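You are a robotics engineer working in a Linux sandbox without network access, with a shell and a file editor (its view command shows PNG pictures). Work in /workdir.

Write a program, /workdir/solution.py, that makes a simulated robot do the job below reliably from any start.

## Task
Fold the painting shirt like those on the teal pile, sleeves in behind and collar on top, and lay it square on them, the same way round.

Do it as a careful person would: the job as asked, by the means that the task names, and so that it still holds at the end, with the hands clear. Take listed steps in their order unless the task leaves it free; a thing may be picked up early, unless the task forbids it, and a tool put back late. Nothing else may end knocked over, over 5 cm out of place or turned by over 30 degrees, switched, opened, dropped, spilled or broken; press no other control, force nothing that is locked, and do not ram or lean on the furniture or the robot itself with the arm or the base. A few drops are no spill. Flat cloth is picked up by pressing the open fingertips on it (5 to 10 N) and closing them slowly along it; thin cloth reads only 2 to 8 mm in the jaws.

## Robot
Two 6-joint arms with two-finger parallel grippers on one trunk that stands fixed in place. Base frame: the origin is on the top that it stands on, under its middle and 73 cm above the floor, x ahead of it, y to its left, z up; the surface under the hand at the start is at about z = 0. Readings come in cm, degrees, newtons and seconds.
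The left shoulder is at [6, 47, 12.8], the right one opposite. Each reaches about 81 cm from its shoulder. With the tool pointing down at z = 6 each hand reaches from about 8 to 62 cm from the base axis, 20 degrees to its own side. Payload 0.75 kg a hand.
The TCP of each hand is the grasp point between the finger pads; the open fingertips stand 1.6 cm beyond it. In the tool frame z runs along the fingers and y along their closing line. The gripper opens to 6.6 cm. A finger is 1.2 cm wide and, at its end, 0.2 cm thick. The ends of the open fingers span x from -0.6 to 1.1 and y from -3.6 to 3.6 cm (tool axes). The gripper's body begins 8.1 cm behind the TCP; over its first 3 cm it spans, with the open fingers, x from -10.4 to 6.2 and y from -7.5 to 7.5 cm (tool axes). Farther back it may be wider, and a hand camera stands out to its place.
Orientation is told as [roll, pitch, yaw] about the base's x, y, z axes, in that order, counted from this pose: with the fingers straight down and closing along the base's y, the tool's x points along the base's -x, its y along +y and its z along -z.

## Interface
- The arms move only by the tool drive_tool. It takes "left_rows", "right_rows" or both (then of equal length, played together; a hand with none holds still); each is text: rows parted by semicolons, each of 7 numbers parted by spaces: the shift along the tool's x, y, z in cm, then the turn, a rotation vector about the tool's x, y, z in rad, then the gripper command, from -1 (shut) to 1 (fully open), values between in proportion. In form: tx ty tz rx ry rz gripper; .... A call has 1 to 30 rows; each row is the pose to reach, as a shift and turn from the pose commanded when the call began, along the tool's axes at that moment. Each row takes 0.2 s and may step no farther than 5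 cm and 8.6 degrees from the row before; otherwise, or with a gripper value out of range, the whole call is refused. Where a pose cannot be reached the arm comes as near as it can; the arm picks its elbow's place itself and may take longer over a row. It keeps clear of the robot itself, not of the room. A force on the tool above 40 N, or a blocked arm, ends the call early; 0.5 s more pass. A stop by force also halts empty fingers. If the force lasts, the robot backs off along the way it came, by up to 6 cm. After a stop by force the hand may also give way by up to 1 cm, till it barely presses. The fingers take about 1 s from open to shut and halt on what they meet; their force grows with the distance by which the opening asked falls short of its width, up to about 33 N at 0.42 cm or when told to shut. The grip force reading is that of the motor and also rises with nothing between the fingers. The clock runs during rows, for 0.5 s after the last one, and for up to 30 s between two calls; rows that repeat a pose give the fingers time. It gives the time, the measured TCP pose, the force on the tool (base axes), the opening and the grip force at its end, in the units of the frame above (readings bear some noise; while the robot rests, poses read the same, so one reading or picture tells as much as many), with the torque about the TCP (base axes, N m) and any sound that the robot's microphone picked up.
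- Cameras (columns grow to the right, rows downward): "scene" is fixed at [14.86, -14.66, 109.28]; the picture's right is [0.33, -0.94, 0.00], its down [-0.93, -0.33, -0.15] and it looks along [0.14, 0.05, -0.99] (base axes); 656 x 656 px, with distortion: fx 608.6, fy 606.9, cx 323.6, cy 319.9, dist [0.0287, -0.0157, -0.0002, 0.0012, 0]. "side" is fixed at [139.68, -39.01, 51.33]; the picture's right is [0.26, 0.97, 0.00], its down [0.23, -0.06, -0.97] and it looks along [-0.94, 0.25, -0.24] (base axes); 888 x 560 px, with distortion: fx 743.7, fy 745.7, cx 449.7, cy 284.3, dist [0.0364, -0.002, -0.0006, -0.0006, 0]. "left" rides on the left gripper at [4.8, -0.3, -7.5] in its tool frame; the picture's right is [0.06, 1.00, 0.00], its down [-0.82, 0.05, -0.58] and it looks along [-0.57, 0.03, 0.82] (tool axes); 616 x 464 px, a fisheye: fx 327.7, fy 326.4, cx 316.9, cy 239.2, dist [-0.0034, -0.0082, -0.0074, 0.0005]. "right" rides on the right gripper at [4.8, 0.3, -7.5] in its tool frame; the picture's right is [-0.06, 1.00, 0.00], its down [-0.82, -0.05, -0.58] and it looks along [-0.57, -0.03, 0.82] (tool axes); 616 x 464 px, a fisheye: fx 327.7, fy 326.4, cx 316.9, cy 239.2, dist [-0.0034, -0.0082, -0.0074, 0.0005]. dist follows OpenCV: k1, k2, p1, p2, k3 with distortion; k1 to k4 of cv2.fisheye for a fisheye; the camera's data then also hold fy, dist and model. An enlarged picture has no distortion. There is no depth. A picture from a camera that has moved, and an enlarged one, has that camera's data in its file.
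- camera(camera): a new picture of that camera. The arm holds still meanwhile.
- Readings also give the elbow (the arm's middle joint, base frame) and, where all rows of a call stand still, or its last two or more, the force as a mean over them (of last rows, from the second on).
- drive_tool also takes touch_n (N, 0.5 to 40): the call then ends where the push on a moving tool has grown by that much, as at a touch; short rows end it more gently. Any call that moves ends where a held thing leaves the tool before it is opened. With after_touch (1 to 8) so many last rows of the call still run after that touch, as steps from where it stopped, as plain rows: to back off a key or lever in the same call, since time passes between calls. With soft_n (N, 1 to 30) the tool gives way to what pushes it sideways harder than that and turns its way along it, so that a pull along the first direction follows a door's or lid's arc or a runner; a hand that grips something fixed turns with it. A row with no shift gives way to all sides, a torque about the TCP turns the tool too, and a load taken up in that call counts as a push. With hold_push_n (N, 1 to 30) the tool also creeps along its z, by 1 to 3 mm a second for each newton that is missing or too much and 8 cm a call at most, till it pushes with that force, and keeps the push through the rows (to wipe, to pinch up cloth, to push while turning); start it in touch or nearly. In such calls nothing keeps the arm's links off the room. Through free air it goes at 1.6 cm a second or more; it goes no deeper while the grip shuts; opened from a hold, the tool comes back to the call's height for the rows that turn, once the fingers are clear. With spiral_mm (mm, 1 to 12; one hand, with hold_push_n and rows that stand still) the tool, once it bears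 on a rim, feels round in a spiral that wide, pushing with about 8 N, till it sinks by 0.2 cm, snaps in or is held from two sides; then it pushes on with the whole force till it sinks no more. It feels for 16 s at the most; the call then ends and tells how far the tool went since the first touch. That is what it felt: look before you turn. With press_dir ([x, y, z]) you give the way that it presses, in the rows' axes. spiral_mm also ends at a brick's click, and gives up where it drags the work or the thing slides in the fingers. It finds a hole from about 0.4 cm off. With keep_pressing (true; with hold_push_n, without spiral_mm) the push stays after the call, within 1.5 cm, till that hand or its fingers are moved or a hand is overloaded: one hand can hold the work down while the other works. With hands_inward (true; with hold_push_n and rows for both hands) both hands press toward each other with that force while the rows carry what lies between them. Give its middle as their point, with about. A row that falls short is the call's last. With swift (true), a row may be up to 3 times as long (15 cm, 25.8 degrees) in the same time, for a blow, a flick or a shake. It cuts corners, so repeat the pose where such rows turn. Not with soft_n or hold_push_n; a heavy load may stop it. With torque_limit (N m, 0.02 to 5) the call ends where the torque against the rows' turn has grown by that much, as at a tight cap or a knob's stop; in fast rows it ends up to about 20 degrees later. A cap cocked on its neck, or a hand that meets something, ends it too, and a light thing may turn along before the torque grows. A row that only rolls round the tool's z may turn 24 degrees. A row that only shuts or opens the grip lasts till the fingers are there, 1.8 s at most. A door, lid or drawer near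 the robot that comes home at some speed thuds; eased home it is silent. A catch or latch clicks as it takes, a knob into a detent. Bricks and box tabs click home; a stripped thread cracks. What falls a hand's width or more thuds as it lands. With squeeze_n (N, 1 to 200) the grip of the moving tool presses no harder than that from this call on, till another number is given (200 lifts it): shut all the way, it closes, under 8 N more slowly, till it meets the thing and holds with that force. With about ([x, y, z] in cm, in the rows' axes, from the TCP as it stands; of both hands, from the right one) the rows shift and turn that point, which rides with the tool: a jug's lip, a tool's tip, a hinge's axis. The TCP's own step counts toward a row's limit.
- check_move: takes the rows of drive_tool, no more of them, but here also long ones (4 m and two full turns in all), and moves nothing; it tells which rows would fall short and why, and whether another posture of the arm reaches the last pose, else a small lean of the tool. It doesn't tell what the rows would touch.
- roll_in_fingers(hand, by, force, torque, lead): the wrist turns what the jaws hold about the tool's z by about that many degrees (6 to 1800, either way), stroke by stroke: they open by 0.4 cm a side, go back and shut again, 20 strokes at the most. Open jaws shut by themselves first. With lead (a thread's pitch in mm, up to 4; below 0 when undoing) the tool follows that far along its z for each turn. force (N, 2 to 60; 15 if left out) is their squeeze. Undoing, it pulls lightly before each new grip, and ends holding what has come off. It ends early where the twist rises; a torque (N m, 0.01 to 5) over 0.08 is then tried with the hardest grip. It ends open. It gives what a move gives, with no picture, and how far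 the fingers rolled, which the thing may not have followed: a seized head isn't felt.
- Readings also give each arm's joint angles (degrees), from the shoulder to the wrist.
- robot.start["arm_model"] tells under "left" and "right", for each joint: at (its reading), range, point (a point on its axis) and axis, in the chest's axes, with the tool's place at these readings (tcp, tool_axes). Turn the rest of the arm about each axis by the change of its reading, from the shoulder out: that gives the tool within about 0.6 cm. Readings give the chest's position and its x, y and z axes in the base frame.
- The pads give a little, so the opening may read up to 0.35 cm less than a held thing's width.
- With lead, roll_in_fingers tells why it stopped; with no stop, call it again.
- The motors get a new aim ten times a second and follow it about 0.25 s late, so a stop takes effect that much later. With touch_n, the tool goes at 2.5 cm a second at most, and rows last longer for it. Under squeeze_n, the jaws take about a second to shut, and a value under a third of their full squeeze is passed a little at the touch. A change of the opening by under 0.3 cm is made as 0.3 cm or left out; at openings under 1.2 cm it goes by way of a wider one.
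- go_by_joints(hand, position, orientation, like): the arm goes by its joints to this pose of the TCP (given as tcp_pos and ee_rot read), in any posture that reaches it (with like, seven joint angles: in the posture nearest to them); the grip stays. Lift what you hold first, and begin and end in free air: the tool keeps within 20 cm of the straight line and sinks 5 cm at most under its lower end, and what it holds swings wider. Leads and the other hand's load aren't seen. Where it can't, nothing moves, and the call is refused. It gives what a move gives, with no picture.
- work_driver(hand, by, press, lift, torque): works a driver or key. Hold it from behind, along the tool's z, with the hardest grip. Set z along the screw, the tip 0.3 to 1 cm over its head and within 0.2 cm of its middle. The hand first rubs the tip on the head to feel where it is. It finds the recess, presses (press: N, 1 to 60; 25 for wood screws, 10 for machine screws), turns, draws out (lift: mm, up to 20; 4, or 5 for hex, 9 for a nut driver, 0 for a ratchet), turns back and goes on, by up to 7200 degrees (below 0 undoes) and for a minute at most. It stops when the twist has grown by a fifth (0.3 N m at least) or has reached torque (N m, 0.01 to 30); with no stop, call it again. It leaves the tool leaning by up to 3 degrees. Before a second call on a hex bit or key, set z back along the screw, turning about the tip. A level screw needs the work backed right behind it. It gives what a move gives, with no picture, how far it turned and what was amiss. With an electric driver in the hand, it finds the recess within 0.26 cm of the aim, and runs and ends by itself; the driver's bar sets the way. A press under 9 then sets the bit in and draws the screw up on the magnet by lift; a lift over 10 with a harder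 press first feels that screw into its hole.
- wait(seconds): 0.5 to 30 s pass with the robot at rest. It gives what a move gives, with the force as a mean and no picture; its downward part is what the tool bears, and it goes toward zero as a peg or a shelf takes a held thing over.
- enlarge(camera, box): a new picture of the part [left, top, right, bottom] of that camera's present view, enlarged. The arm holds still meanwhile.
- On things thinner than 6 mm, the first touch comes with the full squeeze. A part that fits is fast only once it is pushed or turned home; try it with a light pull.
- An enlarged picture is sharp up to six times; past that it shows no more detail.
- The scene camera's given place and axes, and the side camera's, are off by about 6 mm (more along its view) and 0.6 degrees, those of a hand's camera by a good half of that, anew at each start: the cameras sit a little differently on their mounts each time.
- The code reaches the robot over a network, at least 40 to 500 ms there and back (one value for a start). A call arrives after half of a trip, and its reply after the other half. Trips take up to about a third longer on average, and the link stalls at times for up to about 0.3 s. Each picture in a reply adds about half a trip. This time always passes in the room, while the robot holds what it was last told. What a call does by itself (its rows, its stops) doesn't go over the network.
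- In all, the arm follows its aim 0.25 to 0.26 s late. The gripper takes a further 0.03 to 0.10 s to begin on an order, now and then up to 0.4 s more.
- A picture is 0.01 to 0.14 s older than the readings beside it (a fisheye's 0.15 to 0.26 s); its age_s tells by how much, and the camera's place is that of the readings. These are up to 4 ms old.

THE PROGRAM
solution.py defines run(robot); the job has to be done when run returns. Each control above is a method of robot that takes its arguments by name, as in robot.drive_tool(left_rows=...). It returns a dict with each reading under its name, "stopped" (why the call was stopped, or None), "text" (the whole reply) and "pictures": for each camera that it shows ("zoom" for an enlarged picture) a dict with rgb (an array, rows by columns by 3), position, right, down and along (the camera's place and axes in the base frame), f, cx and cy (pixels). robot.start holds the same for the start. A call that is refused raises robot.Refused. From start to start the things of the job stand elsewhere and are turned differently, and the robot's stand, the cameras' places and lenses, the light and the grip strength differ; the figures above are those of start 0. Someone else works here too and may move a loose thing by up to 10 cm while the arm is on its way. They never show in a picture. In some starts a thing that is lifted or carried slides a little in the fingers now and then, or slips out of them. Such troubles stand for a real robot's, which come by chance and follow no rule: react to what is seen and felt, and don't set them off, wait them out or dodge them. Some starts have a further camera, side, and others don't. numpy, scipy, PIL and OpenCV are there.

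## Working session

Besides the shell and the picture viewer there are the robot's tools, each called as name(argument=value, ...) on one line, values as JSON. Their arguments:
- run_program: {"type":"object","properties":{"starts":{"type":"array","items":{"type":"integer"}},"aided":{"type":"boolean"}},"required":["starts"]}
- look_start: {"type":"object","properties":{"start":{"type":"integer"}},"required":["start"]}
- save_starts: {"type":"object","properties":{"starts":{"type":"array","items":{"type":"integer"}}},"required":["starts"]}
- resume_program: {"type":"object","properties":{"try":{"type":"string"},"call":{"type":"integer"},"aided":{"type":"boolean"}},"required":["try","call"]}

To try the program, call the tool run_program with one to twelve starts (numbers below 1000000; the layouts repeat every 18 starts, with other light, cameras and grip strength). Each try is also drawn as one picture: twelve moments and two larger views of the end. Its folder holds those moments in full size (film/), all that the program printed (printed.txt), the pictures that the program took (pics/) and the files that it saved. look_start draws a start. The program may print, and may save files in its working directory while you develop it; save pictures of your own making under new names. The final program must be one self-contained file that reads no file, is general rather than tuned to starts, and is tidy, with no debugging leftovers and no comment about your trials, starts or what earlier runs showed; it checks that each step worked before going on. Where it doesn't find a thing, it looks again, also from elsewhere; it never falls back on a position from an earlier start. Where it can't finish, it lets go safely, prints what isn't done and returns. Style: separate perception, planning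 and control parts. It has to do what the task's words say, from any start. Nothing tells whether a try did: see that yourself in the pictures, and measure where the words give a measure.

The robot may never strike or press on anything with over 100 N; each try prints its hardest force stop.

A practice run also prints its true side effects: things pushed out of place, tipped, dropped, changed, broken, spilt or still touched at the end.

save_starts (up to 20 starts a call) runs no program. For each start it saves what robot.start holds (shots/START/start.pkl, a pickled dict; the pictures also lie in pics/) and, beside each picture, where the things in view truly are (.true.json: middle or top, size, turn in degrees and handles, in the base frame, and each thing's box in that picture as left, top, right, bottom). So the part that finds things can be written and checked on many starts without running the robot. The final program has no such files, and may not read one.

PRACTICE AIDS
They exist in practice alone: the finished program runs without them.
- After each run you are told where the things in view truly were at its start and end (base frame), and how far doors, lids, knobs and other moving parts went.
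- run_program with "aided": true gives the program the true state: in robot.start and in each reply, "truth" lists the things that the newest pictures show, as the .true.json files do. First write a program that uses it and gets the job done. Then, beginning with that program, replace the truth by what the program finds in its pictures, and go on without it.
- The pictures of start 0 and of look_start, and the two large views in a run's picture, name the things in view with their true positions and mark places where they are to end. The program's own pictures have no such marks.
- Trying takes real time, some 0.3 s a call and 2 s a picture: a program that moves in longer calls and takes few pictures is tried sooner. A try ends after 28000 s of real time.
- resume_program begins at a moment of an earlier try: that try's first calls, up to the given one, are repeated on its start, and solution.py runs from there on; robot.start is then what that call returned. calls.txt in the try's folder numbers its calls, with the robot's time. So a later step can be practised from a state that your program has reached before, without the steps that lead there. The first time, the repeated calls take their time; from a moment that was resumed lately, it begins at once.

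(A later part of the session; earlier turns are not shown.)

```bash
cd /workdir; cat dev/s2_see.py | sed -n 1,330p
```

```text
# ---------------------------------------------------------------------------
# Perception: pictures and top views
# ---------------------------------------------------------------------------

CELL = 0.25
CORNER = np.array([-8.0, -50.0])
GRID = CORNER + CELL * np.stack(np.meshgrid(np.arange(296), np.arange(496), indexing="ij"), axis=-1)


def lifted(points, z):
    points = np.asarray(points, float)
    return np.concatenate([points, np.full(points.shape[:-1] + (1,), z)], axis=-1)


def project(camera, points):
    """The column and row at which each point shows; far outside the picture if it doesn't."""
    offset = np.asarray(points, float) - camera["position"]
    x, y, z = (offset @ np.asarray(camera[axis], float) for axis in ("right", "down", "along"))
    k = camera.get("dist")
    if camera.get("model") == "fisheye":
        radius = np.hypot(x, y) + 1e-9
        angle = np.arctan2(radius, z)
        scale = angle * np.polyval([k[3], k[2], k[1], k[0], 1.0], angle ** 2) / radius
        u, v, shown = x * scale, y * scale, angle < 1.0
    else:
        u, v = x / np.maximum(z, 1.0), y / np.maximum(z, 1.0)
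        square = u * u + v * v
        shown = (z > 1.0) & (square < 2.0)
        if k is not None:
            scale = np.polyval([k[4], k[1], k[0], 1.0], square)
            u, v = (u * scale + 2 * k[2] * u * v + k[3] * (square + 2 * u * u),
                    v * scale + 2 * k[3] * u * v + k[2] * (square + 2 * v * v))
    pixels = np.stack([camera["f"] * u + camera["cx"], camera.get("fy", camera["f"]) * v + camera["cy"]], axis=-1)
    return np.where(shown[..., None], pixels, -1e4)


def in_picture(camera, pixels, margin=2.0):
    """Which pixels lie in the picture and, for a hand's camera, beside or between its open fingers."""
    rows, columns = camera["rgb"].shape[:2]
    shown = np.all((pixels > margin) & (pixels < np.array([columns, rows]) - 1.0 - margin), axis=-1)
    if camera.get("model") == "fisheye":
        aside, below = np.abs(pixels[..., 0] - camera["cx"]), pixels[..., 1] - camera["cy"]
        shown &= (below + margin < np.clip(0.4 * aside - 104.0, -74.0, -15.0)) | (aside + margin < 58.0 + 0.16 * below)
    return shown


def at_pixels(image, pixels):
    return ndimage.map_coordinates(image, [pixels[..., 1], pixels[..., 0]], order=1, mode="nearest")


def adjusted(camera, error):
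    """The camera shifted by error[:3] and turned by error[3:] (degrees)."""
    turn = turn_matrix(np.radians(error[3:]))
    return {**camera, "position": np.asarray(camera["position"], float) + error[:3],
            **{axis: turn @ np.asarray(camera[axis], float) for axis in ("right", "down", "along")}}


def colours(camera):
    """How much greener, bluer and brighter than the wooden top each pixel is, as logarithms."""
    logs = np.log(cv2.GaussianBlur(np.asarray(camera["rgb"], np.float32), (0, 0), 0.8) + 2.0)
    pixels = project(camera, lifted(GRID[40:220:2, 20:420:2], 0.0))
    columns, rows = pixels[in_picture(camera, pixels)].astype(int).T
    table = logs[rows, columns] if len(rows) > 200 else logs.reshape(-1, 3)
    wood = table[(table[:, 0] > table[:, 2] + 0.2) & (table[:, 1] > table[:, 2] + 0.05)]
    logs = logs - np.median(wood if len(wood) > 50 else table, axis=0)
    return logs[..., 1] - logs[..., 0], logs[..., 2] - logs[..., 0], logs.mean(axis=-1)


def disc(radius):
    size = 2 * int(round(radius / CELL)) + 1
    return cv2.getStructuringElement(cv2.MORPH_ELLIPSE, (size, size))


def grown(mask, by):
    """The mask with its edge moved out by so many cm, or in if by is negative."""
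    operation = cv2.dilate if by > 0 else cv2.erode
    return operation(mask.astype(np.uint8), disc(abs(by))) > 0


def signed_distance(mask):
    """The distance to the mask's edge in cells, negative inside."""
    return np.where(mask, 0.5 - ndimage.distance_transform_edt(mask), ndimage.distance_transform_edt(~mask) - 0.5)


def sample(field, points):
    cells = (np.asarray(points, float) - CORNER) / CELL
    return ndimage.map_coordinates(np.asarray(field, np.float32), np.moveaxis(cells, -1, 0), order=1, mode="nearest")


def outline(mask, smoothing=0.3):
    """The mask's edge as evenly spaced points, counterclockwise."""
    contours, _ = cv2.findContours(mask.astype(np.uint8), cv2.RETR_EXTERNAL, cv2.CHAIN_APPROX_NONE)
    points = CORNER + CELL * max(contours, key=len)[:, 0, ::-1]
    points = ndimage.gaussian_filter1d(points, smoothing / CELL, axis=0, mode="wrap")
    following = np.roll(points, -1, axis=0)
    if np.sum(points[:, 0] * following[:, 1] - points[:, 1] * following[:, 0]) < 0:
        points = points[::-1]
    points = np.vstack([points, points[:1]])
    walked = np.concatenate([[0.0], np.cumsum(np.linalg.norm(np.diff(points, axis=0), axis=1))])
    return np.column_stack([np.interp(np.arange(0.0, walked[-1], CELL), walked, points[:, k]) for k in (0, 1)])


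@dataclass
class TopView:
    """The table as seen from straight above, true to scale at one height."""
    cloth: np.ndarray
    seen: np.ndarray
    petals: np.ndarray
    shade: np.ndarray

    @classmethod
    def of(cls, camera, z):
        pixels = project(camera, lifted(GRID, z))
        shown = in_picture(camera, pixels)
        green, blue, bright = (at_pixels(channel, pixels) for channel in colours(camera))
        purple = grown(grown(shown & (green < -0.2) & (blue > 0.1) & (bright > -1.6), -0.25), 0.25)
        white = shown & (green < 0.32) & (blue > 0.3) & (bright > -0.1) & grown(purple, 3.5)
        flower = purple | white
        cloth = (shown & (green > 0.32) & (blue > 0.4)) | flower
        cloth |= grown(grown(cloth, 0.5), -0.5) & grown(flower, 1.0)
        holes, count = ndimage.label(~cloth)
        cloth |= (np.bincount(holes.ravel()) * CELL ** 2 < 12.0)[holes]
        robot = grown(grown(~cloth & (bright < -0.55) & (blue > 0.08), -0.5), 0.75)
        return cls(cloth, shown & (cloth | ~robot), purple.astype(float) - white, bright)

    def filled_in(self, other):
        gaps = ~grown(self.seen, -0.5) & other.seen
        return TopView(*(np.where(gaps, getattr(other, name), getattr(self, name))
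                         for name in ("cloth", "seen", "petals", "shade")))

    def shirt(self, pile=None):
        """The largest stretch of cloth that isn't the pile, or None."""
        cloth = self.cloth if pile is None else self.cloth & (outside(pile, PILE_HALF, GRID) > 2.2)
        pieces, count = ndimage.label(grown(grown(cloth, -0.25), 0.25))
        areas = np.bincount(pieces.ravel(), minlength=2)[1:] * CELL ** 2
        return pieces == 1 + np.argmax(areas) if areas.max() > 60.0 else None

    def cut_off(self, mask):
        """The points at which the mask runs out of sight."""
        return GRID[mask & grown(~self.seen & (np.linalg.norm(GRID, axis=-1) > 9.0), 0.5)]


def matched(camera, view, z):
    """The hand camera turned so that it shows the cloth's edge where the view has it."""
    edge = GRID[view.cloth & ~grown(view.cloth, -0.25) & grown(view.seen, -1.0)]
    points = lifted(edge, z)
    points = points[in_picture(camera, project(camera, points), 12.0)]
    if len(points) < 60:
        return camera
    green, blue, _ = colours(camera)
    distance = signed_distance(ndimage.binary_fill_holes((green > 0.32) & (blue > 0.4)))

    def misfit(error):
        off = at_pixels(distance, project(adjusted(camera, error), points)) / 3.0 + 0.3
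        return np.concatenate([np.arcsinh(off) / np.sqrt(1.0 + np.abs(off) / 4.0) * np.sqrt(60.0 / len(points)),
                               error[:3] / 0.4, error[3:] / 2.5])

    guesses = [np.array([0.0, 0.0, 0.0, x, y, 0.0]) for x, y in ((0, 0), (3, 3), (3, -3), (-3, 3), (-3, -3))]
    fits = [optimize.least_squares(misfit, guess, max_nfev=30,
                                   jac=lambda error: optimize.approx_fprime(error, misfit, 0.05))
            for guess in guesses]
    return adjusted(camera, min(fits, key=lambda fit: fit.cost).x)


def edge_shift(camera, mask, around, z, reach=3.5):
    """By how much the cloth under the fingers, as the hand's camera shows it, lies off the mask."""
    steps = CELL * np.arange(-28, 29)
    near = np.stack(np.meshgrid(steps, steps, indexing="ij"), axis=-1)
    pixels = project(camera, lifted(around + near, z))
    green, blue, bright = (at_pixels(channel, pixels) for channel in colours(camera))
    table = (np.abs(green) < 0.16) & (blue < 0.25) & (bright > -0.8)
    shown = (((green > 0.32) & (blue > 0.4)).astype(float) - table) * in_picture(camera, pixels)
    shown *= np.exp(-np.sum(near ** 2, axis=-1) / 40.0) * CELL ** 2
    steps = CELL * np.arange(-28 - int(reach / CELL), 29 + int(reach / CELL))
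    wide = np.stack(np.meshgrid(steps, steps, indexing="ij"), axis=-1)
    known = np.tanh(-CELL * sample(signed_distance(mask), around + wide) / 0.3)
    score = cv2.matchTemplate(known.astype(np.float32), shown.astype(np.float32), cv2.TM_CCORR)
    shifts = -wide[28:-28, 28:-28]
    best = np.argmax(score - 0.3 * np.sum(shifts ** 2, axis=-1))
    return shifts.reshape(-1, 2)[best]


def find_fingertip(camera, tip, fingers):
    """The pixel of the shut fingers' point, looked for near where the readings put it, or None."""
    expected, behind = project(camera, [tip, tip - fingers])
    scale, way = np.linalg.norm(project(camera, tip + camera["right"]) - expected), unit(expected - behind)
    green, _, bright = colours(camera)
    rows, columns = np.nonzero((bright < -0.5) & (green < 0.32))
    pixels = np.column_stack([columns, rows]).astype(float)
    along, across = (pixels - expected) @ way / scale, (pixels - expected) @ [-way[1], way[0]] / scale
    near = (np.abs(across) < 3.2) & (np.abs(along) < 4.0)
    if near.sum() < 10 or abs(along[near].max()) > 3.2:
        return None
    point = near & (along > along[near].max() - 0.5)
    if np.ptp(across[point]) > 1.5:
        return None
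    return expected + scale * ((along[near].max() + 0.1) * way + across[point].mean() * np.array([-way[1], way[0]]))


def mounting_error(camera, tips, pixels):
    """How the camera truly sits, from the pixels at which it shows fingertips whose places are known."""
    def misfit(error):
        return np.concatenate([(project(adjusted(camera, error), tips) - pixels).ravel() / 2.0,
                               error[:3] / [0.5, 0.5, 0.8], error[3:] / 0.5])

    return optimize.least_squares(misfit, np.zeros(6), loss="soft_l1", f_scale=2.0).x


# ---------------------------------------------------------------------------
# Perception: the pile and the shirt
# ---------------------------------------------------------------------------

PILE_HALF = np.array([11.45, 9.45])
PILE_TOP = 4.2
STACK_TOP = 6.2
PILE_FLOWER = 6.1
FLOWER_MARGIN = 6.2

# Half the outline of the open shirt: down from the collar's tips, and out from its middle line.
HALF_SHIRT = np.array([(1.3, 0.0), (1.2, 2.3), (0.75, 4.3), (0.0, 5.3), (0.7, 5.9), (3.3, 13.9), (5.0, 18.0),
                       (10.5, 24.7), (18.9, 18.9), (16.8, 15.9), (42.9, 15.5)])
WHOLE_SHIRT = np.vstack([HALF_SHIRT[::-1], HALF_SHIRT[1:] * [1, -1]])
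CUFF, HEM = HALF_SHIRT[7], HALF_SHIRT[-1]
FOLD_LINE = 9.2
MOST_TUCKED = 9.5
NEAREST_EDGE = 46.5


def outside(place, half, points):
    """How far points lie outside a rectangle with the given half sizes."""
    return np.linalg.norm(np.maximum(np.abs(place.local(points)) - half, 0.0), axis=-1)


def find_flowers(view):
    """Each flower print as (clearness, place), best first; the heading is only known up to quarter turns."""
    x, y = np.meshgrid(*[CELL * np.arange(-22, 23)] * 2, indexing="ij")
    ring = (np.hypot(x, y) > 1.5) & (np.hypot(x, y) < 4.8)
    wave = ring * np.exp(4j * np.arctan2(y, x)) / ring.sum()
    response = cv2.filter2D(view.petals, -1, wave.real) + 1j * cv2.filter2D(view.petals, -1, wave.imag)
    clearness = np.abs(response)
    flowers = []
    for cell in np.argwhere((clearness > 0.12) & (clearness == ndimage.maximum_filter(clearness, 33))):
        peak = (np.linalg.norm(GRID - GRID[tuple(cell)], axis=-1) < 1.5) * np.maximum(
            clearness - 0.8 * clearness[tuple(cell)], 0.0)
        middle = np.tensordot(peak, GRID, 2) / peak.sum()
        flowers.append((clearness[tuple(cell)], Place(middle, np.degrees(np.angle(response[tuple(cell)])) / 4)))
    return sorted(flowers, key=lambda flower: -flower[0])


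def find_stack(view, near=None):
    """The middle and heading of a folded shirt with its flower up, if given within reach of near; or None."""
    inner = np.array([(x, y) for x in np.linspace(-10, 10, 11) for y in np.linspace(-8, 8, 9)])
    best, best_score = None, 0.85
    for clearness, flower in find_flowers(view):
        for quarter in range(4):
            heading = wrapped(flower.heading + 90.0 * quarter)
            place = Place(flower.origin - PILE_FLOWER * direction(heading), heading)
            if near is not None and (place.differs(near)[0] > 16.0 or place.differs(near)[1] > 45.0):
                continue
            seen = sample(view.seen, place.points(inner))
            score = (sample(view.cloth, place.points(inner)) @ seen) / max(seen.sum(), 30.0) + 0.3 * clearness
            if score > best_score:
                best, best_score = place, score
    return best


def whole_flower(view, place):
    return sample(view.seen, place.points([(PILE_FLOWER + x, y) for x in (-3, 3) for y in (-3, 3)])).min() > 0.5


def pile_moved(view, pile):
    """Whether the view shows bare table where the pile was, or a stretch of cloth that is neither pile nor shirt."""
    footprint = (outside(pile, PILE_HALF - 3.0, GRID) == 0.0) & view.seen
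    shirt = view.shirt(pile)
    stray = view.cloth & (outside(pile, PILE_HALF, GRID) > 3.5) & (True if shirt is None else ~grown(shirt, 1.0))
    return area(footprint & ~view.cloth) > 15.0 or area(grown(stray, -0.5)) > 20.0


def resampled(line, distances):
    walked = np.concatenate([[0.0], np.cumsum(np.linalg.norm(np.diff(line, axis=0), axis=1))])
    return np.column_stack([np.interp(distances, walked, line[:, k]) for k in (0, 1)])


@dataclass
class Neckline:
    """The collar on the cloth's outline; the place's heading points from it into the shirt."""
    place: Place
    misfit: float
    edge: np.ndarray

    def shoulder(self, side, along):
        """The point so far along the edge from the collar's middle, and the way out of the cloth there."""
        root = self.place.points(resampled(HALF_SHIRT, [8.0])[0] * [1, side])
        index = np.argmin(np.linalg.norm(self.edge - root, axis=1)) - int(round(side * (along - 8.0) / CELL))
        before, point, after = (self.edge[(index + step) % len(self.edge)] for step in (-7, 0, 7))
        return point, direction(bearing(after - before) - 90.0)

    def reach(self, side):
        """The farthest that the outline is still where the open shirt's shoulder is, and runs as that does."""
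        for along in np.arange(17.0, 8.0, -0.5):
            point, out = self.shoulder(side, along)
            drop = side * wrapped(bearing(resampled(HALF_SHIRT, [along])[0] * [1, side]) - bearing(self.place.local(point)))
            if drop < 14.0 and abs(wrapped(bearing(out) - self.place.heading - 160.0 * side)) < 33.0:
                return along
        return 8.0


def find_neckline(mask, span=9.5):
    edge = outline(mask)
    steps = np.arange(-int(span / CELL), int(span / CELL) + 1)
    pieces = edge[(np.arange(len(edge))[:, None] + steps) % len(edge)] @ [1.0, 1j]
    best = None
    for stretch in (0.92, 1.0, 1.08):
        for depth in (1.0, 1.6):
            half = HALF_SHIRT[:7].copy()
            half[:3, 0] *= depth
            model = resampled(half * stretch, np.abs(steps) * CELL) * np.column_stack([np.ones(len(steps)), -np.sign(steps)])
            model = ndimage.gaussian_filter1d(model, 0.3 / CELL, axis=0, mode="nearest") @ [1.0, 1j]
            weight = np.where(np.abs(steps) * CELL < 7.0, 1.0, 0.4)
            weight /= weight.sum()
            centred, middle = model - model @ weight, pieces @ weight
            turn = (pieces - middle[:, None]) @ (weight * np.conj(centred))
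            turn /= np.abs(turn)
            misfit = np.sqrt(np.abs(pieces - middle[:, None] - turn[:, None] * centred) ** 2 @ weight)
            k = int(np.argmin(misfit))
            if best is None or misfit[k] < best.misfit:
                origin = middle[k] - turn[k] * (model @ weight)
                best = Neckline(Place(np.array([origin.real, origin.imag]), np.degrees(np.angle(turn[k]))),
```

```bash
cd /workdir; cat dev/s2_see.py | sed -n 331,620p
```

```text
                                misfit[k], edge)
    return best


def clean_shoulder(view, neckline, side):
    """How far from the collar's middle the shoulder runs straight, with no fold lying on it."""
    shade = ndimage.gaussian_filter(view.shade, 0.25 / CELL)
    strip = np.array([(-inward, aside) for inward in np.arange(0.9, 3.3, 0.25) for aside in np.arange(-1.0, 1.1, 0.25)])
    _, first = neckline.shoulder(side, 8.5)
    for along in np.arange(8.0, 17.1, 0.5):
        point, out = neckline.shoulder(side, along + 0.5)
        creased = np.ptp(sample(shade, Place(point, bearing(out)).points(strip))) > 0.45
        if creased or out @ first < np.cos(np.radians(24.0)):
            return along - 0.5
    return 17.0


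def outer_tips(mask, way):
    """The points that stick out of the cloth as (point, way out), first those far from its middle and that way."""
    edge, middle = outline(mask, 0.5), GRID[mask].mean(axis=0)
    reach = np.linalg.norm(edge - middle, axis=1)
    peaks = np.flatnonzero(reach == ndimage.maximum_filter1d(reach, int(5.0 / CELL), mode="wrap"))
    peaks = sorted(peaks, key=lambda k: -reach[k] - (edge[k] - middle) @ way)
    return [(edge[k], unit(edge[k] - middle)) for k in peaks]


def edge_along(mask, start, way, limit=40.0):
    """How far from start the cloth ends in the given direction."""
    steps = np.arange(0.0, limit, 0.1)
    inside = np.flatnonzero(sample(mask, start + np.outer(steps, way)) > 0.4)
    return steps[inside[-1]] if len(inside) else 0.0


def polygon_mask(points):
    cells = np.round(16 * (np.asarray(points) - CORNER) / CELL).astype(np.int32)[:, ::-1]
    return cv2.fillPoly(np.zeros(GRID.shape[:2], np.uint8), [np.ascontiguousarray(cells)], 1, shift=4) > 0


def area(mask):
    return mask.sum() * CELL ** 2


@dataclass
class Spread:
    """A shirt lying lengthwise; the place's origin is between the collar's tips and its heading toward the hem."""
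    place: Place
    mask: np.ndarray

    def side(self, side, ahead):
        """How far out from the middle line the cloth reaches."""
        return edge_along(self.mask, self.place.point(ahead), direction(self.place.heading + 90.0 * side), 30.0)

    def top(self, left):
        return 12.0 - edge_along(self.mask, self.place.point(12.0, left), direction(self.place.heading + 180.0), 18.0)

    def hem(self, left):
        return 25.0 + edge_along(self.mask, self.place.point(25.0, left), direction(self.place.heading), 25.0)

    def length(self):
        return np.median([self.hem(left) for left in range(-6, 7)])

    def cuff(self, side):
        """The sleeve's upper outer corner, in the shirt's own axes."""
        edge = self.place.local(outline(self.mask))
        return edge[np.argmax(edge @ [-0.2, side] - 100.0 * (edge[:, 0] > 24.0))]

    def tucked(self, side):
        """How much of the sleeve's length doesn't show."""
        return CUFF[1] - side * self.cuff(side)[1]


def fit_shirt(view, mask, headings, folded=()):
    """Where the shirt's outline, without the sides that are folded in, fits the mask best."""
    distance, visible = CELL * signed_distance(mask), grown(view.seen, -1.0)
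    model = resampled(np.vstack([WHOLE_SHIRT, WHOLE_SHIRT[:1]]), np.arange(0.0, 172.0, 1.0))
    for side in folded:
        model = model[side * model[:, 1] < FOLD_LINE - 2.0]
    weight = np.where(np.abs(model[:, 1]) > 16.5, 0.2, np.where(model[:, 0] > 42.0, 0.4, 1.0))
    middle, own_middle = GRID[mask].mean(axis=0), np.array([21.0, -3.6 * sum(folded)])

    def misfit(guess):
        place = Place(guess[:2], guess[2])
        points = place.points(model)
        return np.append(weight * sample(distance, points) * (0.2 + 0.8 * sample(visible, points)),
                         np.maximum(np.linalg.norm(place.points(own_middle) - middle) - 5.0, 0.0) * np.ones(30))

    fits = [optimize.least_squares(misfit, [*Place(middle, heading).points(-own_middle), heading], loss="soft_l1",
                                   f_scale=0.5, x_scale=[1.0, 1.0, 3.0], max_nfev=30,
                                   jac=lambda guess: optimize.approx_fprime(guess, misfit, 0.1))
            for heading in headings]
    best = min(fits, key=lambda fit: fit.cost).x
    return Spread(Place(best[:2], wrapped(best[2])), mask)


def find_spread(view, mask, neckline, laid):
    """The shirt, if it lies at full length; laid tells that its collar is known to be toward the robot."""
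    if area(mask) > 1000.0:
        spread = fit_shirt(view, mask, (-15.0, 15.0) if laid else np.arange(0.0, 360.0, 60.0))
        if area(mask & polygon_mask(spread.place.points(WHOLE_SHIRT))) > 0.85 * area(mask):
            return spread
    if laid or neckline.misfit < 0.3:
        spread = fit_strip(Spread(neckline.place if neckline.misfit < 0.3 else
                                  Place(np.array([GRID[mask][:, 0].min(), GRID[mask][:, 1].mean()]), 0.0), mask))
        if spread.hem(0.0) > 33.0 and spread.top(0.0) < 4.0:
            return spread
    return None


def wrinkled(view, spread, first, last):
    """The area of the body, between these distances from the collar, on which light and shade show folds."""
    body = polygon_mask(spread.place.points([(first, -12.0), (first, 12.0), (last, 12.0), (last, -12.0)]))
    ridges = ndimage.gaussian_filter(view.shade, 0.35 / CELL) - ndimage.gaussian_filter(view.shade, 1.2 / CELL)
    return area(body & grown(spread.mask, -2.5) & (np.abs(ridges) > 0.05))


def open_faults(view, spread):
    """What keeps the shirt from lying open, as shares of what can be put up with; the cuffs may be tucked under."""
    whole = polygon_mask(spread.place.points(WHOLE_SHIRT))
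    ahead, out = np.moveaxis(spread.place.local(GRID), -1, 0)
    hem = max(np.median([spread.hem(left) for left in range(-12, 13, 2)]), HEM[0] - 3.5)
    missing = grown(whole, -1.0) & ~spread.mask & view.seen & (np.abs(out) < HEM[1]) & (ahead < hem - 1.0)
    return {"body": area(missing) / 12.0,
            "sleeves": max(map(spread.tucked, (1, -1))) / MOST_TUCKED,
            "collar": max(wrinkled(view, spread, 4.0, 14.0) / 22.0, spread.top(0.0) / 3.5),
            "wrinkles": wrinkled(view, spread, 14.0, 38.0) / 36.0,
            "beyond": area(spread.mask & ~grown(whole, 1.5)) / 30.0}


def side_fold_faults(spread, side):
    rows = np.arange(5.0, 40.0, 1.0)
    edge = np.array([spread.side(side, row) for row in rows])
    slope, middle = np.polyfit(rows - 22.0, edge, 1)
    return {"off the line": abs(middle - FOLD_LINE) / 2.0, "askew": max(slope / 2.5, -slope / 4.5) * 42.0,
            "uneven": np.abs(edge - middle - slope * (rows - 22.0)).max() / 1.8}


def fit_strip(spread):
    """The shirt with its sides folded in, placed by its long edges and its collar."""
    rows = np.arange(6.0, 38.0, 1.0)
    middles = [(spread.side(1, row) - spread.side(-1, row)) / 2 for row in rows]
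    slope, offset = np.polyfit(rows, middles, 1)
    strip = Spread(Place(spread.place.point(0.0, offset), spread.place.heading + np.degrees(np.arctan(slope))),
                   spread.mask)
    tips = np.mean([min(strip.top(side * out) for out in np.arange(3.0, 8.0, 0.25)) for side in (1, -1)])
    return Spread(Place(strip.place.point(tips), strip.place.heading), spread.mask)


def strip_faults(strip):
    sides = np.array([[strip.side(side, row) for row in np.arange(4.0, 40.0, 1.0)] for side in (1, -1)])
    width = np.median(sides.sum(axis=0))
    return {"width": abs(width + 0.4 - 2 * PILE_HALF[1]) / 2.2,
            "bulge": (sides.max() - width / 2) / 1.8,
            "dent": (width / 2 - sides.min()) / 3.0,
            "length": max(strip.length() - HEM[0], min(HEM[0], NEAREST_EDGE - strip.place.origin[0]) - strip.length()) / 3.0}


@dataclass
class Box:
    """A rectangle that cloth fills, and by how much the outline departs from it."""
    place: Place
    half: np.ndarray
    sticking_out: float
    hollow: float


def fit_box(mask, guess):
    """The box, turned by about guess, that the mask fills; its rear end may be ragged."""
    edge, fits = outline(mask), []
    for heading in guess + np.arange(-20.0, 20.1, 1.0):
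        local = Place(np.zeros(2), heading).local(edge)
        low, high = np.percentile(local, [[3, 12], [88, 88]], axis=0)[:, [0, 1], [0, 1]]
        beyond = np.max(np.maximum(low - local, local - high), axis=1)
        fits.append((np.mean(np.minimum(np.abs(beyond), 1.5)), heading, low, high, beyond))
    _, heading, low, high, beyond = min(fits, key=lambda fit: fit[0])
    place = Place(Place(np.zeros(2), heading).points((low + high) / 2), wrapped(heading))
    return Box(place, (high - low) / 2 + 0.1, beyond.max(), -beyond.min())


@dataclass
class Packet:
    """The folded shirt; the place's origin is its middle and its heading points to the fold."""
    place: Place
    half: np.ndarray
    flower: Place
    faults: dict

    def moved_to(self, flower):
        """The same packet with its flower there, and turned by less than an eighth."""
        flower = Place(flower.origin, self.flower.heading + wrapped(flower.heading - self.flower.heading, 90.0))
        return Packet(self.place.moved_like(self.flower, flower), self.half, flower, self.faults)

    @property
    def margin(self):
        """How far its flower is from the fold."""
        return self.half[0] - self.place.local(self.flower.origin)[0]


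def ridged(view, mask, box):
    """The area on top of a folded shirt, apart from its flower and collar, on which the shading shows ridges."""
    ahead, aside = np.moveaxis(box.place.local(GRID), -1, 0)
    ahead += box.half[0]
    plain = (grown(mask, -1.25) & ~grown(grown(view.petals != 0, 2.0), -1.25) & (ahead > 3.0)
             & (np.hypot(ahead / 8.5, aside / 6.8) > 1.0))
    fine, coarse = (ndimage.gaussian_filter(view.shade * plain, width / CELL)
                    / np.maximum(ndimage.gaussian_filter(1.0 * plain, width / CELL), 1e-3) for width in (0.3, 1.5))
    return area(plain & (np.abs(fine - coarse) > 0.08))


def flower_on(view, mask):
    """The clearest flower on the cloth as (clearness, place), or None."""
    return next((found for found in find_flowers(view) if sample(mask, [found[1].origin])[0] > 0.5), None)


def fit_packet(view, mask):
    """The folded shirt with its faults, as shares of what can be put up with; None if its flower isn't on top."""
    found = flower_on(view, mask)
    if found is None:
        return None
    clearness, flower = found
    quarters = np.round((bearing(flower.origin - GRID[mask].mean(axis=0)) - flower.heading) / 90)
    box = fit_box(mask, flower.heading + 90.0 * quarters)
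    ahead, aside = box.place.local(outline(mask)).T
    tips = np.mean([ahead[side * aside > 2.0].min(initial=0.0) for side in (1, -1)])
    half = np.array([(box.half[0] - tips) / 2, box.half[1]])
    place = Place(box.place.point(box.half[0] - half[0]), box.place.heading)
    return Packet(place, half, flower, {
        "length": abs(half[0] - PILE_HALF[0]) / 1.2, "width": abs(half[1] - PILE_HALF[1]) / 1.2,
        "sticking out": box.sticking_out / 1.5, "hollow": box.hollow / 3.5,
        "fold": abs(half[0] - place.local(flower.origin)[0] - FLOWER_MARGIN) / 2.2,
        "off the middle": abs(place.local(flower.origin)[1]) / 2.0,
        "ridges": ridged(view, mask, box) / 27.0, "creased flower": 0.33 / clearness})


def footprint(mask, eye, top):
    """The ground that an upright thing covers, from a mask that is true to scale at its top but takes in its sides."""
    return mask & (sample(mask, eye[:2] + (GRID - eye[:2]) * (1.0 - (top - 0.5) / eye[2])) > 0.5)


def followed(packet, view, pile):
    """The packet where its flower now is: that one trails the pile's own, if it doesn't hide it."""
    flowers = [flower for _, flower in find_flowers(view) if outside(pile, PILE_HALF, flower.origin) < 25.0]
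    return packet.moved_to(min(flowers, key=lambda flower: pile.local(flower.origin)[0])) if flowers else None


def stack_faults(view, mask, packet):
    """What is amiss with the pile and the packet on it, seen as one."""
    stack = fit_packet(view, mask)
    if stack is None:
        return {"no flower on top": np.inf}
    return {"short of the fold": (stack.margin - packet.margin) / 1.5, "sticking out": stack.faults["sticking out"] / 1.3,
            **{name: stack.faults[name] for name in ("length", "width", "ridges", "creased flower")}}


@dataclass
class Sprawl:
    """What can be told of a shirt that has yet to be opened out; spread and neckline may be None."""
    mask: np.ndarray
    spread: Spread
    neckline: Neckline
    reaches: dict
    face_up: bool
    faults: dict

    @property
    def lengthwise(self):
        """Whether it lies at full length before the robot, collar first."""
        place = self.spread and self.spread.place
        return place is not None and abs(place.heading) < 25.0 and place.origin[0] < 18.0 and abs(place.origin[1]) < 14.0


def survey(view, mask, laid):
    neckline, flower = find_neckline(mask), flower_on(view, mask)
    spread, face_up = find_spread(view, mask, neckline, laid), flower is not None and flower[0] > 0.22
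    if spread is not None:
        if neckline.misfit > 0.28 or neckline.place.differs(spread.place)[0] > 6.0:
            neckline = Neckline(spread.place, 0.0, neckline.edge)
        return Sprawl(mask, spread, neckline, {side: neckline.reach(side) for side in (1, -1)}, face_up,
                      open_faults(view, spread))
    packet = fit_packet(view, mask) if face_up and area(mask) < 500.0 else None
    if packet is not None and packet.faults["hollow"] < 1.3 and packet.faults["width"] < 2.0:
        neckline = Neckline(Place(packet.place.point(-packet.half[0]), packet.place.heading), 0.0, neckline.edge)
        return Sprawl(mask, None, neckline, {1: 8.5, -1: 8.5}, face_up, {})
    if neckline.misfit > 0.3:
        return Sprawl(mask, None, None, {}, face_up, {})
    return Sprawl(mask, None, neckline, {side: clean_shoulder(view, neckline, side) for side in (1, -1)}, face_up, {})
```

```bash
cd /workdir; ls runs | tail -5; ls runs/057; cat dev/lg.sh; for r in 055 056 057; do for d in runs/$r/*/; do awk '/== lay_on_pile/{f=1} /== return_pile/{f=0} f&&/pinched|ONPILE/' $d/log.txt 2>/dev/null | cut -c1-170 | sed "s|^|$d |"; done; done
```

```text
057_start31
057_start32
057_start33
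057_start34
057_start35
#!/bin/bash
# lg.sh RUN from-pattern starts...
r=$1; p=$2; shift; shift
for s in "$@"; do echo "### $s"; sed -n "/$p/,\$p" /workdir/runs/${r}_start$s/log.txt | grep -v "drive #\|calib\|wrist shift\|^look\|^  File\|^    \|^Traceback\|^$" | sed 's/ real [0-9]*//' | cut -c1-${W:-170}; donels: cannot access 'runs/057': No such file or directory
```

```bash
cd /workdir; for d in runs/05[0-7]_*; do awk '/== lay_on_pile/{f=1} /== return_pile/{f=0} f&&/pinched|ONPILE/' $d/log.txt 2>/dev/null | cut -c1-190 | sed "s|^|${d#runs/} |"; done
```

```text
050_start0   pinched l[18.7,-4.3,1.2] want[18.7,-4.3] lean[-4.0,-21.0] o0.68
050_start0   pinched r[21.4,-18.8,0.1] want[21.2,-18.9] lean[-10.0,19.0] o0.50
050_start4   pinched l[19.4,-6.1,3.8] want[18.8,-6.1] lean[-4.0,-21.0] o0.00
050_start4   pinched r[20.9,-19.6,0.5] want[20.9,-19.7] lean[-10.0,19.0] o0.74
050_start4   pinched l[18.6,-6.3,4.3] want[18.8,-6.1] lean[-11.0,-22.0] o0.00
050_start4   pinched l[18.8,-6.6,3.5] want[18.8,-6.1] lean[2.0,-20.0] o0.00
050_start4   pinched l[17.6,-6.5,2.6] want[17.4,-6.4] lean[-4.0,-21.0] o0.00
050_start4   pinched r[19.6,-20.0,0.5] want[19.5,-20.2] lean[-10.0,19.0] o0.70
050_start4   pinched l[17.4,-6.5,2.7] want[17.4,-6.4] lean[-11.0,-22.0] o0.00
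050_start4   pinched l[17.6,-6.3,1.9] want[17.4,-6.4] lean[2.0,-20.0] o0.00
050_start4   pinched l[15.9,-6.9,2.8] want[16.1,-6.5] lean[-4.0,-23.0] o0.00
050_start4   pinched r[18.4,-20.4,0.5] want[18.3,-20.4] lean[-10.0,19.0] o0.70
050_start4   pinched l[15.5,-6.9,3.0] want[16.1,-6.5] lean[-11.0,-24.0] o0.00
050_start4   pinched l[16.0,-6.7,2.2] want[16.1,-6.5] lean[2.0,-22.0] o0.00
052_start2   pinched l[19.1,-5.5,1.2] want[18.9,-5.4] lean[-7.0,-1.0] o0.50
052_start2   pinched r[24.5,-16.6,0.8] want[24.4,-16.3] lean[-20.0,24.0] o0.57
052_start3   pinched l[18.7,-2.9,0.5] want[18.7,-2.9] lean[0.0,-21.0] o0.48
052_start3   pinched r[23.0,-14.3,0.5] want[23.0,-14.4] lean[-17.0,26.0] o0.68
055_start0   pinched l[18.5,0.6,1.0] want[18.5,0.9] lean[5.0,-25.0] o0.50
055_start0   pinched r[25.7,-11.2,0.4] want[25.5,-11.3] lean[-14.0,25.0] o0.64
055_start0 ONPILE [1.1,0.0,0.1] off 1.7 REL mid[-2.9,0.0] hem[[-11.7,-3.1],[-11.0,7.4]] cuffs[[-7.7,4.8],[-0.8,0.4]] neck[-13.0,-1.3] top7.6 ['[42.3,7.8,25.0]', '[45.5,8.4,23.0]']
055_start1   pinched l[16.2,-0.9,0.7] want[16.2,-0.7] lean[5.0,-25.0] o0.42
055_start1   pinched r[24.1,-12.1,1.1] want[24.1,-12.2] lean[-16.0,23.0] o0.63
055_start1 ONPILE [1.5,1.1,-0.3] off 2.2 REL mid[-1.5,0.5] hem[[-10.3,-4.3],[-8.4,8.1]] cuffs[[-7.1,3.7],[0.6,-0.2]] neck[-11.8,-1.1] top7.6 ['[36.2,6.2,31.0]', '[38.7,6.5,29.0]']
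055_start1 ONPILE [1.5,1.1,-0.3] off 2.3 REL mid[-1.5,0.5] hem[[-10.3,-4.3],[-8.4,8.1]] cuffs[[-7.1,3.7],[0.6,-0.2]] neck[-11.8,-1.1] top7.6 ['[36.2,6.2,31.0]', '[38.7,6.5,29.0]']
055_start1 ONPILE [1.5,1.1,-0.3] off 2.2 REL mid[-1.5,0.5] hem[[-10.3,-4.3],[-8.4,8.1]] cuffs[[-7.1,3.7],[0.6,-0.2]] neck[-11.8,-1.1] top7.6 ['[36.2,6.2,31.0]', '[38.7,6.5,29.0]']
055_start1 ONPILE [1.5,1.1,-0.3] off 2.3 REL mid[-1.5,0.5] hem[[-10.3,-4.3],[-8.4,8.1]] cuffs[[-7.1,3.7],[0.6,-0.2]] neck[-11.8,-1.1] top7.6 ['[36.2,6.2,31.0]', '[38.7,6.5,29.0]']
055_start1   pinched r[36.4,-1.5,4.9] want[36.3,-1.6] lean[0.0,0.0] o0.57
055_start11   pinched l[18.8,-1.6,-0.0] want[18.7,-1.8] lean[5.0,-25.0] o0.59
055_start11   pinched r[26.8,-13.2,0.8] want[26.8,-13.4] lean[-16.0,23.0] o0.61
055_start11 ONPILE [2.0,0.2,6.0] off 3.3 REL mid[0.7,0.4] hem[[-7.5,-2.6],[-7.4,4.8]] cuffs[[-1.5,-0.5],[-0.6,1.3]] neck[-10.9,-0.1] top7.9 ['[42.8,4.2,33.0]', '[44.8,3.5,25.0]']
055_start11 ONPILE [2.0,0.2,5.8] off 3.2 REL mid[0.7,0.4] hem[[-7.5,-2.6],[-7.4,4.8]] cuffs[[-1.5,-0.5],[-0.6,1.3]] neck[-10.9,-0.1] top7.9 ['[42.8,4.2,33.0]', '[44.8,3.5,25.0]']
055_start11 ONPILE [2.0,0.2,6.0] off 3.3 REL mid[0.7,0.4] hem[[-7.5,-2.6],[-7.4,4.8]] cuffs[[-1.5,-0.5],[-0.6,1.3]] neck[-10.9,-0.1] top7.9 ['[42.8,4.2,33.0]', '[44.8,3.5,25.0]']
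055_start11 ONPILE [2.0,0.2,5.8] off 3.2 REL mid[0.7,0.4] hem[[-7.5,-2.6],[-7.4,4.8]] cuffs[[-1.5,-0.5],[-0.6,1.3]] neck[-10.9,-0.1] top7.9 ['[42.8,4.2,33.0]', '[44.8,3.5,25.0]']
055_start2   pinched l[19.0,-3.4,0.8] want[19.0,-3.1] lean[5.0,-25.0] o0.64
055_start2   pinched r[25.0,-15.9,1.0] want[25.1,-16.0] lean[-12.0,26.0] o0.69
055_start2 ONPILE [0.9,0.4,10.0] off 3.2 REL mid[-1.1,0.2] hem[[-8.7,-7.2],[-8.5,6.3]] cuffs[[-7.6,0.8],[-4.5,-2.8]] neck[-12.0,-1.3] top8.3 ['[40.0,3.9,31.0]', '[42.3,4.6,35.0]']
055_start2 ONPILE [0.9,0.4,10.0] off 3.2 REL mid[-1.1,0.2] hem[[-8.7,-7.2],[-8.5,6.3]] cuffs[[-7.6,0.8],[-4.5,-2.8]] neck[-12.0,-1.3] top8.3 ['[40.0,3.9,31.0]', '[42.3,4.6,35.0]']
055_start2 ONPILE [0.9,0.4,10.1] off 3.2 REL mid[-1.1,0.2] hem[[-8.7,-7.2],[-8.5,6.3]] cuffs[[-7.6,0.8],[-4.5,-2.8]] neck[-12.0,-1.3] top8.3 ['[40.0,3.9,31.0]', '[42.3,4.6,35.0]']
055_start2 ONPILE [0.9,0.4,10.1] off 3.2 REL mid[-1.1,0.2] hem[[-8.7,-7.2],[-8.5,6.3]] cuffs[[-7.6,0.8],[-4.5,-2.8]] neck[-12.0,-1.3] top8.3 ['[40.0,3.9,31.0]', '[42.3,4.6,35.0]']
055_start2   pinched r[41.9,-5.4,5.0] want[41.9,-5.5] lean[0.0,0.0] o0.39
055_start3   pinched l[17.4,-1.9,0.4] want[17.3,-1.9] lean[5.0,-25.0] o0.00
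055_start3   pinched r[26.4,-13.9,0.8] want[26.1,-14.3] lean[-16.0,23.0] o0.58
055_start3   pinched l[17.3,-1.8,0.7] want[17.3,-1.9] lean[-2.0,-26.0] o0.00
055_start3   pinched l[17.4,-2.6,0.4] want[17.3,-1.9] lean[11.0,-24.0] o0.48
055_start3 ONPILE [2.2,-0.6,9.6] off 4.7 REL mid[-1.0,0.5] hem[[-11.0,-5.6],[-9.7,8.3]] cuffs[[-4.5,0.1],[1.0,-1.4]] neck[-11.7,-0.3] top7.6 ['[39.8,5.8,38.0]', '[41.4,6.8,41.0]']
055_start3 ONPILE [2.2,-0.6,9.6] off 4.7 REL mid[-1.0,0.5] hem[[-11.0,-5.6],[-9.7,8.3]] cuffs[[-4.5,0.1],[1.0,-1.4]] neck[-11.7,-0.3] top7.6 ['[39.8,5.8,38.0]', '[41.4,6.8,41.0]']
055_start3 ONPILE [2.2,-0.6,9.6] off 4.6 REL mid[-1.0,0.5] hem[[-11.0,-5.6],[-9.7,8.3]] cuffs[[-4.5,0.1],[1.0,-1.4]] neck[-11.7,-0.3] top7.6 ['[39.8,5.8,38.0]', '[41.4,6.8,41.0]']
055_start3 ONPILE [2.2,-0.6,9.6] off 4.6 REL mid[-1.0,0.5] hem[[-11.0,-5.6],[-9.7,8.3]] cuffs[[-4.5,0.1],[1.0,-1.4]] neck[-11.7,-0.3] top7.6 ['[39.8,5.8,38.0]', '[41.4,6.8,41.0]']
055_start3   pinched r[42.1,-3.0,4.9] want[42.0,-2.9] lean[2.0,2.0] o0.48
055_start4   pinched l[18.7,-0.6,0.3] want[18.9,-0.8] lean[5.0,-25.0] o0.62
055_start4   pinched r[26.5,-14.0,1.0] want[26.6,-14.2] lean[-14.0,25.0] o0.70
055_start4 ONPILE [0.8,1.7,-0.5] off 2.5 REL mid[-1.0,1.9] hem[[-9.0,-0.8],[-6.9,10.0]] cuffs[[-6.8,2.6],[-4.2,1.5]] neck[-11.9,0.8] top7.1 ['[38.6,5.9,29.0]', '[40.7,6.5,30.0]']
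055_start4 ONPILE [0.8,1.7,-0.6] off 2.5 REL mid[-1.0,1.9] hem[[-9.0,-0.8],[-6.9,10.0]] cuffs[[-6.8,2.6],[-4.2,1.5]] neck[-11.9,0.8] top7.1 ['[38.6,5.9,29.0]', '[40.7,6.5,30.0]']
055_start4 ONPILE [0.8,1.7,-0.5] off 2.5 REL mid[-1.0,1.9] hem[[-9.0,-0.8],[-6.9,10.0]] cuffs[[-6.8,2.6],[-4.2,1.5]] neck[-11.9,0.8] top7.1 ['[38.6,5.9,29.0]', '[40.7,6.5,30.0]']
055_start4 ONPILE [0.8,1.7,-0.5] off 2.5 REL mid[-1.0,1.9] hem[[-9.0,-0.8],[-6.9,10.0]] cuffs[[-6.8,2.6],[-4.2,1.5]] neck[-11.9,0.8] top7.1 ['[38.6,5.9,29.0]', '[40.7,6.5,30.0]']
055_start4   pinched r[37.5,-1.9,4.8] want[37.4,-2.1] lean[0.0,0.0] o0.62
055_start6   pinched l[20.0,-2.1,1.0] want[20.0,-1.9] lean[5.0,-25.0] o0.51
055_start6   pinched r[25.7,-14.3,0.7] want[25.8,-14.5] lean[-12.0,26.0] o0.55
055_start6 ONPILE [0.2,0.1,3.4] off 1.1 REL mid[-1.5,0.3] hem[[-6.8,-5.5],[-9.1,6.5]] cuffs[[-1.6,-0.0],[-7.2,1.9]] neck[-12.1,-0.1] top7.4 ['[43.0,1.9,18.0]', '[45.3,2.5,17.0]']
055_start7   pinched l[19.2,-2.9,0.3] want[19.2,-2.9] lean[5.0,-25.0] o0.72
055_start7   pinched r[27.0,-15.0,1.3] want[27.0,-15.1] lean[-15.0,24.0] o0.74
055_start7 ONPILE [1.5,1.1,6.3] off 3.0 REL mid[-1.3,0.6] hem[[-7.8,-6.5],[-9.3,5.3]] cuffs[[-7.4,3.8],[-2.2,-3.0]] neck[-12.0,-0.3] top7.8 ['[41.2,5.4,34.0]', '[43.7,6.4,40.0]']
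055_start7 ONPILE [1.5,1.1,6.3] off 3.0 REL mid[-1.3,0.6] hem[[-7.8,-6.5],[-9.3,5.3]] cuffs[[-7.4,3.8],[-2.2,-3.0]] neck[-12.0,-0.3] top7.8 ['[41.2,5.4,34.0]', '[43.7,6.4,40.0]']
055_start7 ONPILE [1.5,1.1,6.3] off 3.0 REL mid[-1.3,0.6] hem[[-7.8,-6.5],[-9.3,5.3]] cuffs[[-7.4,3.8],[-2.2,-3.0]] neck[-12.0,-0.3] top7.8 ['[41.2,5.4,34.0]', '[43.7,6.4,40.0]']
055_start7 ONPILE [1.5,1.1,6.3] off 3.0 REL mid[-1.3,0.6] hem[[-7.8,-6.5],[-9.3,5.3]] cuffs[[-7.4,3.8],[-2.2,-3.0]] neck[-12.0,-0.3] top7.8 ['[41.2,5.4,34.0]', '[43.7,6.4,40.0]']
055_start7   pinched r[43.2,-3.8,5.1] want[43.2,-3.9] lean[4.0,4.0] o0.53
055_start9   pinched l[18.5,-1.4,1.3] want[18.5,-1.1] lean[5.0,-25.0] o0.53
055_start9   pinched r[27.3,-13.2,0.8] want[27.2,-13.3] lean[-16.0,22.0] o0.53
055_start9 ONPILE [1.2,0.7,2.8] off 1.8 REL mid[-0.5,0.4] hem[[-7.5,-6.7],[-7.7,6.5]] cuffs[[-5.7,0.9],[-3.7,1.8]] neck[-11.9,-0.4] top7.5 ['[38.5,5.7,31.0]', '[40.8,6.3,32.0]']
057_start32   pinched l[17.9,-2.9,1.0] want[17.9,-2.7] lean[5.0,-25.0] o0.38
057_start32   pinched r[26.1,-14.4,1.5] want[26.1,-14.6] lean[-16.0,23.0] o0.46
057_start32 ONPILE [2.0,1.7,-2.2] REL mid[0.7,1.8] hem[[-7.1,-2.3],[-6.1,12.9]] cuffs[[-2.2,6.0],[0.4,-0.0]] neck[-9.4,0.2] top8.2 ['[38.1,4.2,28.0]', '[38.8,4.1,29.0]']
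```

```bash
cd /workdir; W=150 dev/lg.sh 057 "== run" 25 | head -120
```

```text
### 25
== run #19 t37
neck [27.5,7.0,14.3] 0.47
== seek_collar #20 t37
  shift [-1.25,1.0]
  pinched r[35.8,0.1,0.4] want[35.7,-0.2] lean[0.0,0.0] o0.37
neck [42.4,-8.3,156.7] 0.24
REACHES 7.5 17.0
== lay_out #32 t55
  shift [-1.5,1.75]
  shift [-1.0,1.0]
  pinched l[41.3,3.1,0.2] want[41.1,3.3] lean[0.0,-27.0] o0.22
  pinched r[37.5,-11.4,0.5] want[37.3,-11.6] lean[16.0,9.0] o0.53
neck [4.7,-3.9,-1.2] 0.29
FIT [4.5,-3.7,2.0] cuffs [[12.0,17.4],[18.5,-17.0]]
SPREAD [4.5,-3.7,2.0]
OPEN body 7.19 sleeves 0.81 collar 2.96 wrinkles 1.36 beyond 0.00
remedies [] {1: np.float64(17.0), -1: np.float64(13.5)}
REACHES 17.0 13.5
== lay_out #51 t97
  shift [-2.25,0.5]
  shift [-1.75,2.0]
  pinched l[9.6,6.2,1.0] want[9.8,7.1] lean[-14.0,-42.0] o0.00
  pinched r[10.1,-11.6,1.0] want[10.1,-12.4] lean[-14.0,12.0] o0.25
  pinched l[9.9,6.5,1.0] want[9.8,7.1] lean[-7.0,-44.0] o0.25
neck [39.4,-17.2,90.4] 0.37
FIT [4.5,-6.4,5.8] cuffs [[15.6,20.6],[15.3,-18.7]]
SPREAD [4.5,-6.4,5.8]
OPEN body 3.03 sleeves 0.63 collar 2.17 wrinkles 1.36 beyond 0.00
remedies [] {1: np.float64(17.0), -1: np.float64(17.0)}
REACHES 17.0 17.0
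== lay_out #75 t142
  shift [-2.5,-0.0]
  shift [-1.75,1.75]
  pinched l[9.1,4.3,1.3] want[9.2,4.4] lean[-18.0,-47.0] o0.22
  pinched r[10.4,-15.5,0.8] want[10.4,-15.5] lean[-10.0,11.0] o0.25
neck [4.9,-6.4,2.0] 0.38
FIT [4.7,-6.4,6.9] cuffs [[15.7,20.6],[13.4,-19.3]]
SPREAD [4.7,-6.4,6.9]
OPEN body 1.92 sleeves 0.57 collar 2.12 wrinkles 1.33 beyond 0.00
remedies [] {1: np.float64(17.0), -1: np.float64(17.0)}
REACHES 17.0 17.0
== lay_out #94 t180
  shift [-2.25,0.5]
  shift [-1.5,1.5]
  pinched l[9.3,4.0,1.2] want[9.3,4.5] lean[-18.0,-47.0] o0.22
  pinched r[11.1,-15.7,0.9] want[11.1,-15.9] lean[-10.0,15.0] o0.28
neck [5.1,-5.5,0.2] 0.26
FIT [5.2,-5.7,3.4] cuffs [[14.4,19.1],[12.8,-20.8]]
SPREAD [5.2,-5.7,3.4]
OPEN body 1.01 sleeves 0.59 collar 1.05 wrinkles 2.11 beyond 0.00
remedies [] {1: np.float64(17.0), -1: np.float64(17.0)}
REACHES 17.0 17.0
== lay_out #113 t219
  shift [-2.0,0.75]
  shift [-1.25,1.5]
  pinched l[9.9,5.0,1.0] want[10.2,5.2] lean[-16.0,-45.0] o0.34
  pinched r[10.8,-15.4,1.0] want[10.8,-15.5] lean[-10.0,21.0] o0.31
neck [4.8,-4.5,-0.0] 0.38
FIT [5.0,-5.1,5.3] cuffs [[14.9,20.0],[11.5,-20.5]]
SPREAD [5.0,-5.1,5.3]
OPEN body 0.58 sleeves 0.50 collar 1.69 wrinkles 1.15 beyond 0.00
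remedies [] {1: np.float64(17.0), -1: np.float64(17.0)}
REACHES 17.0 17.0
== lay_out #132 t257
  shift [-2.25,0.5]
  shift [-1.0,1.0]
  pinched l[9.4,5.0,1.0] want[9.6,5.7] lean[-16.0,-48.0] o0.28
  pinched r[11.2,-14.7,0.9] want[11.1,-15.1] lean[-10.0,18.0] o0.28
neck [4.8,-4.2,0.2] 0.35
FIT [5.1,-4.7,4.1] cuffs [[16.4,19.3],[10.6,-21.1]]
SPREAD [5.1,-4.7,4.1]
OPEN body 0.06 sleeves 0.57 collar 1.08 wrinkles 1.05 beyond 0.00
remedies [] {1: np.float64(16.5), -1: np.float64(17.0)}
REACHES 16.5 17.0
== lay_out #151 t295
  shift [-2.25,0.75]
  shift [-0.75,0.75]
  pinched l[9.6,5.3,1.0] want[9.8,6.0] lean[-16.0,-47.0] o0.37
  pinched r[11.4,-14.1,0.8] want[11.4,-14.6] lean[-10.0,21.0] o0.28
neck [7.2,-14.5,25.3] 0.32
FIT [5.0,-4.1,2.9] cuffs [[15.7,19.0],[11.0,-21.5]]
SPREAD [5.0,-4.1,2.9]
OPEN body 0.13 sleeves 0.60 collar 1.78 wrinkles 1.15 beyond 0.00
remedies [] {1: np.float64(16.0), -1: np.float64(17.0)}
REACHES 16.0 17.0
== lay_out #170 t333
  shift [-1.75,1.25]
  shift [-1.0,1.0]
  pinched l[9.7,6.2,0.7] want[9.7,6.4] lean[-16.0,-37.0] o0.40
  pinched r[11.2,-14.3,1.0] want[11.1,-14.4] lean[-8.0,23.0] o0.28
neck [5.1,-4.7,0.2] 0.33
FIT [5.2,-4.4,3.0] cuffs [[15.7,18.7],[11.6,-21.0]]
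SPREAD [5.2,-4.4,3.0]
OPEN body 0.03 sleeves 0.63 collar 0.60 wrinkles 0.78 beyond 0.00
== fold_side #189 t371
FIT [5.2,-4.3,3.0] cuffs [[15.6,18.7],[11.9,-21.0]]
-- slide #190 t371
PRINT This attempt has failed: it found no way there; nothing moved
== let_go #190 t371
== run #191 t373
neck [5.1,-4.8,0.5] 0.36
FIT [5.2,-4.4,3.1] cuffs [[15.7,18.7],[11.6,-21.0]]
SPREAD [5.2,-4.4,3.1]
OPEN body 0.02 sleeves 0.63 collar 0.57 wrinkles 0.89 beyond 0.00
== fold_side #192 t373
FIT [5.2,-4.4,3.1] cuffs [[16.0,18.9],[11.6,-21.0]]
-- slide #193 t373
FIT [5.1,-8.8,0.7] cuffs [[15.0,19.1],[12.5,-19.6]]
  shift [-0.25,1.0]
  shift [-0.5,1.25]
  pinched l[20.1,8.1,0.1] want[20.1,8.3] lean[0.0,0.0] o0.25
  pinched r[46.1,5.3,0.5] want[46.1,5.4] lean[28.0,16.0] o0.22
FIT [6.8,-6.1,3.6] cuffs [[13.1,19.0],[8.5,-20.4]]
HELD [6.8,-6.1,3.6] goal [5.8,-3.0,0.0] true mid[26.4,-3.6,0.5] corners[[47.4,12.6,1.2],[48.9,-16.6,0.2],[18.3,-24.8,0.1],[18.8,10.3,0.1]] neck[6.6,-5
== fold_side #220 t419
FIT [6.7,-5.7,3.0] cuffs [[3.2,8.7],[10.2,-22.1]]
SIDE off the line 0.12 askew 1.02 uneven 0.22 [8.8,8.8,9.0,9.4,9.8,10.3,10.5] [15.9,22.2,20.8,15.6,15.9,15.7,15.5]
CHECK the first side isn't folded well off the line 0.12 askew 1.02 uneven 0.22
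PRINT This attempt has failed: the first side isn't folded well (askew)
```

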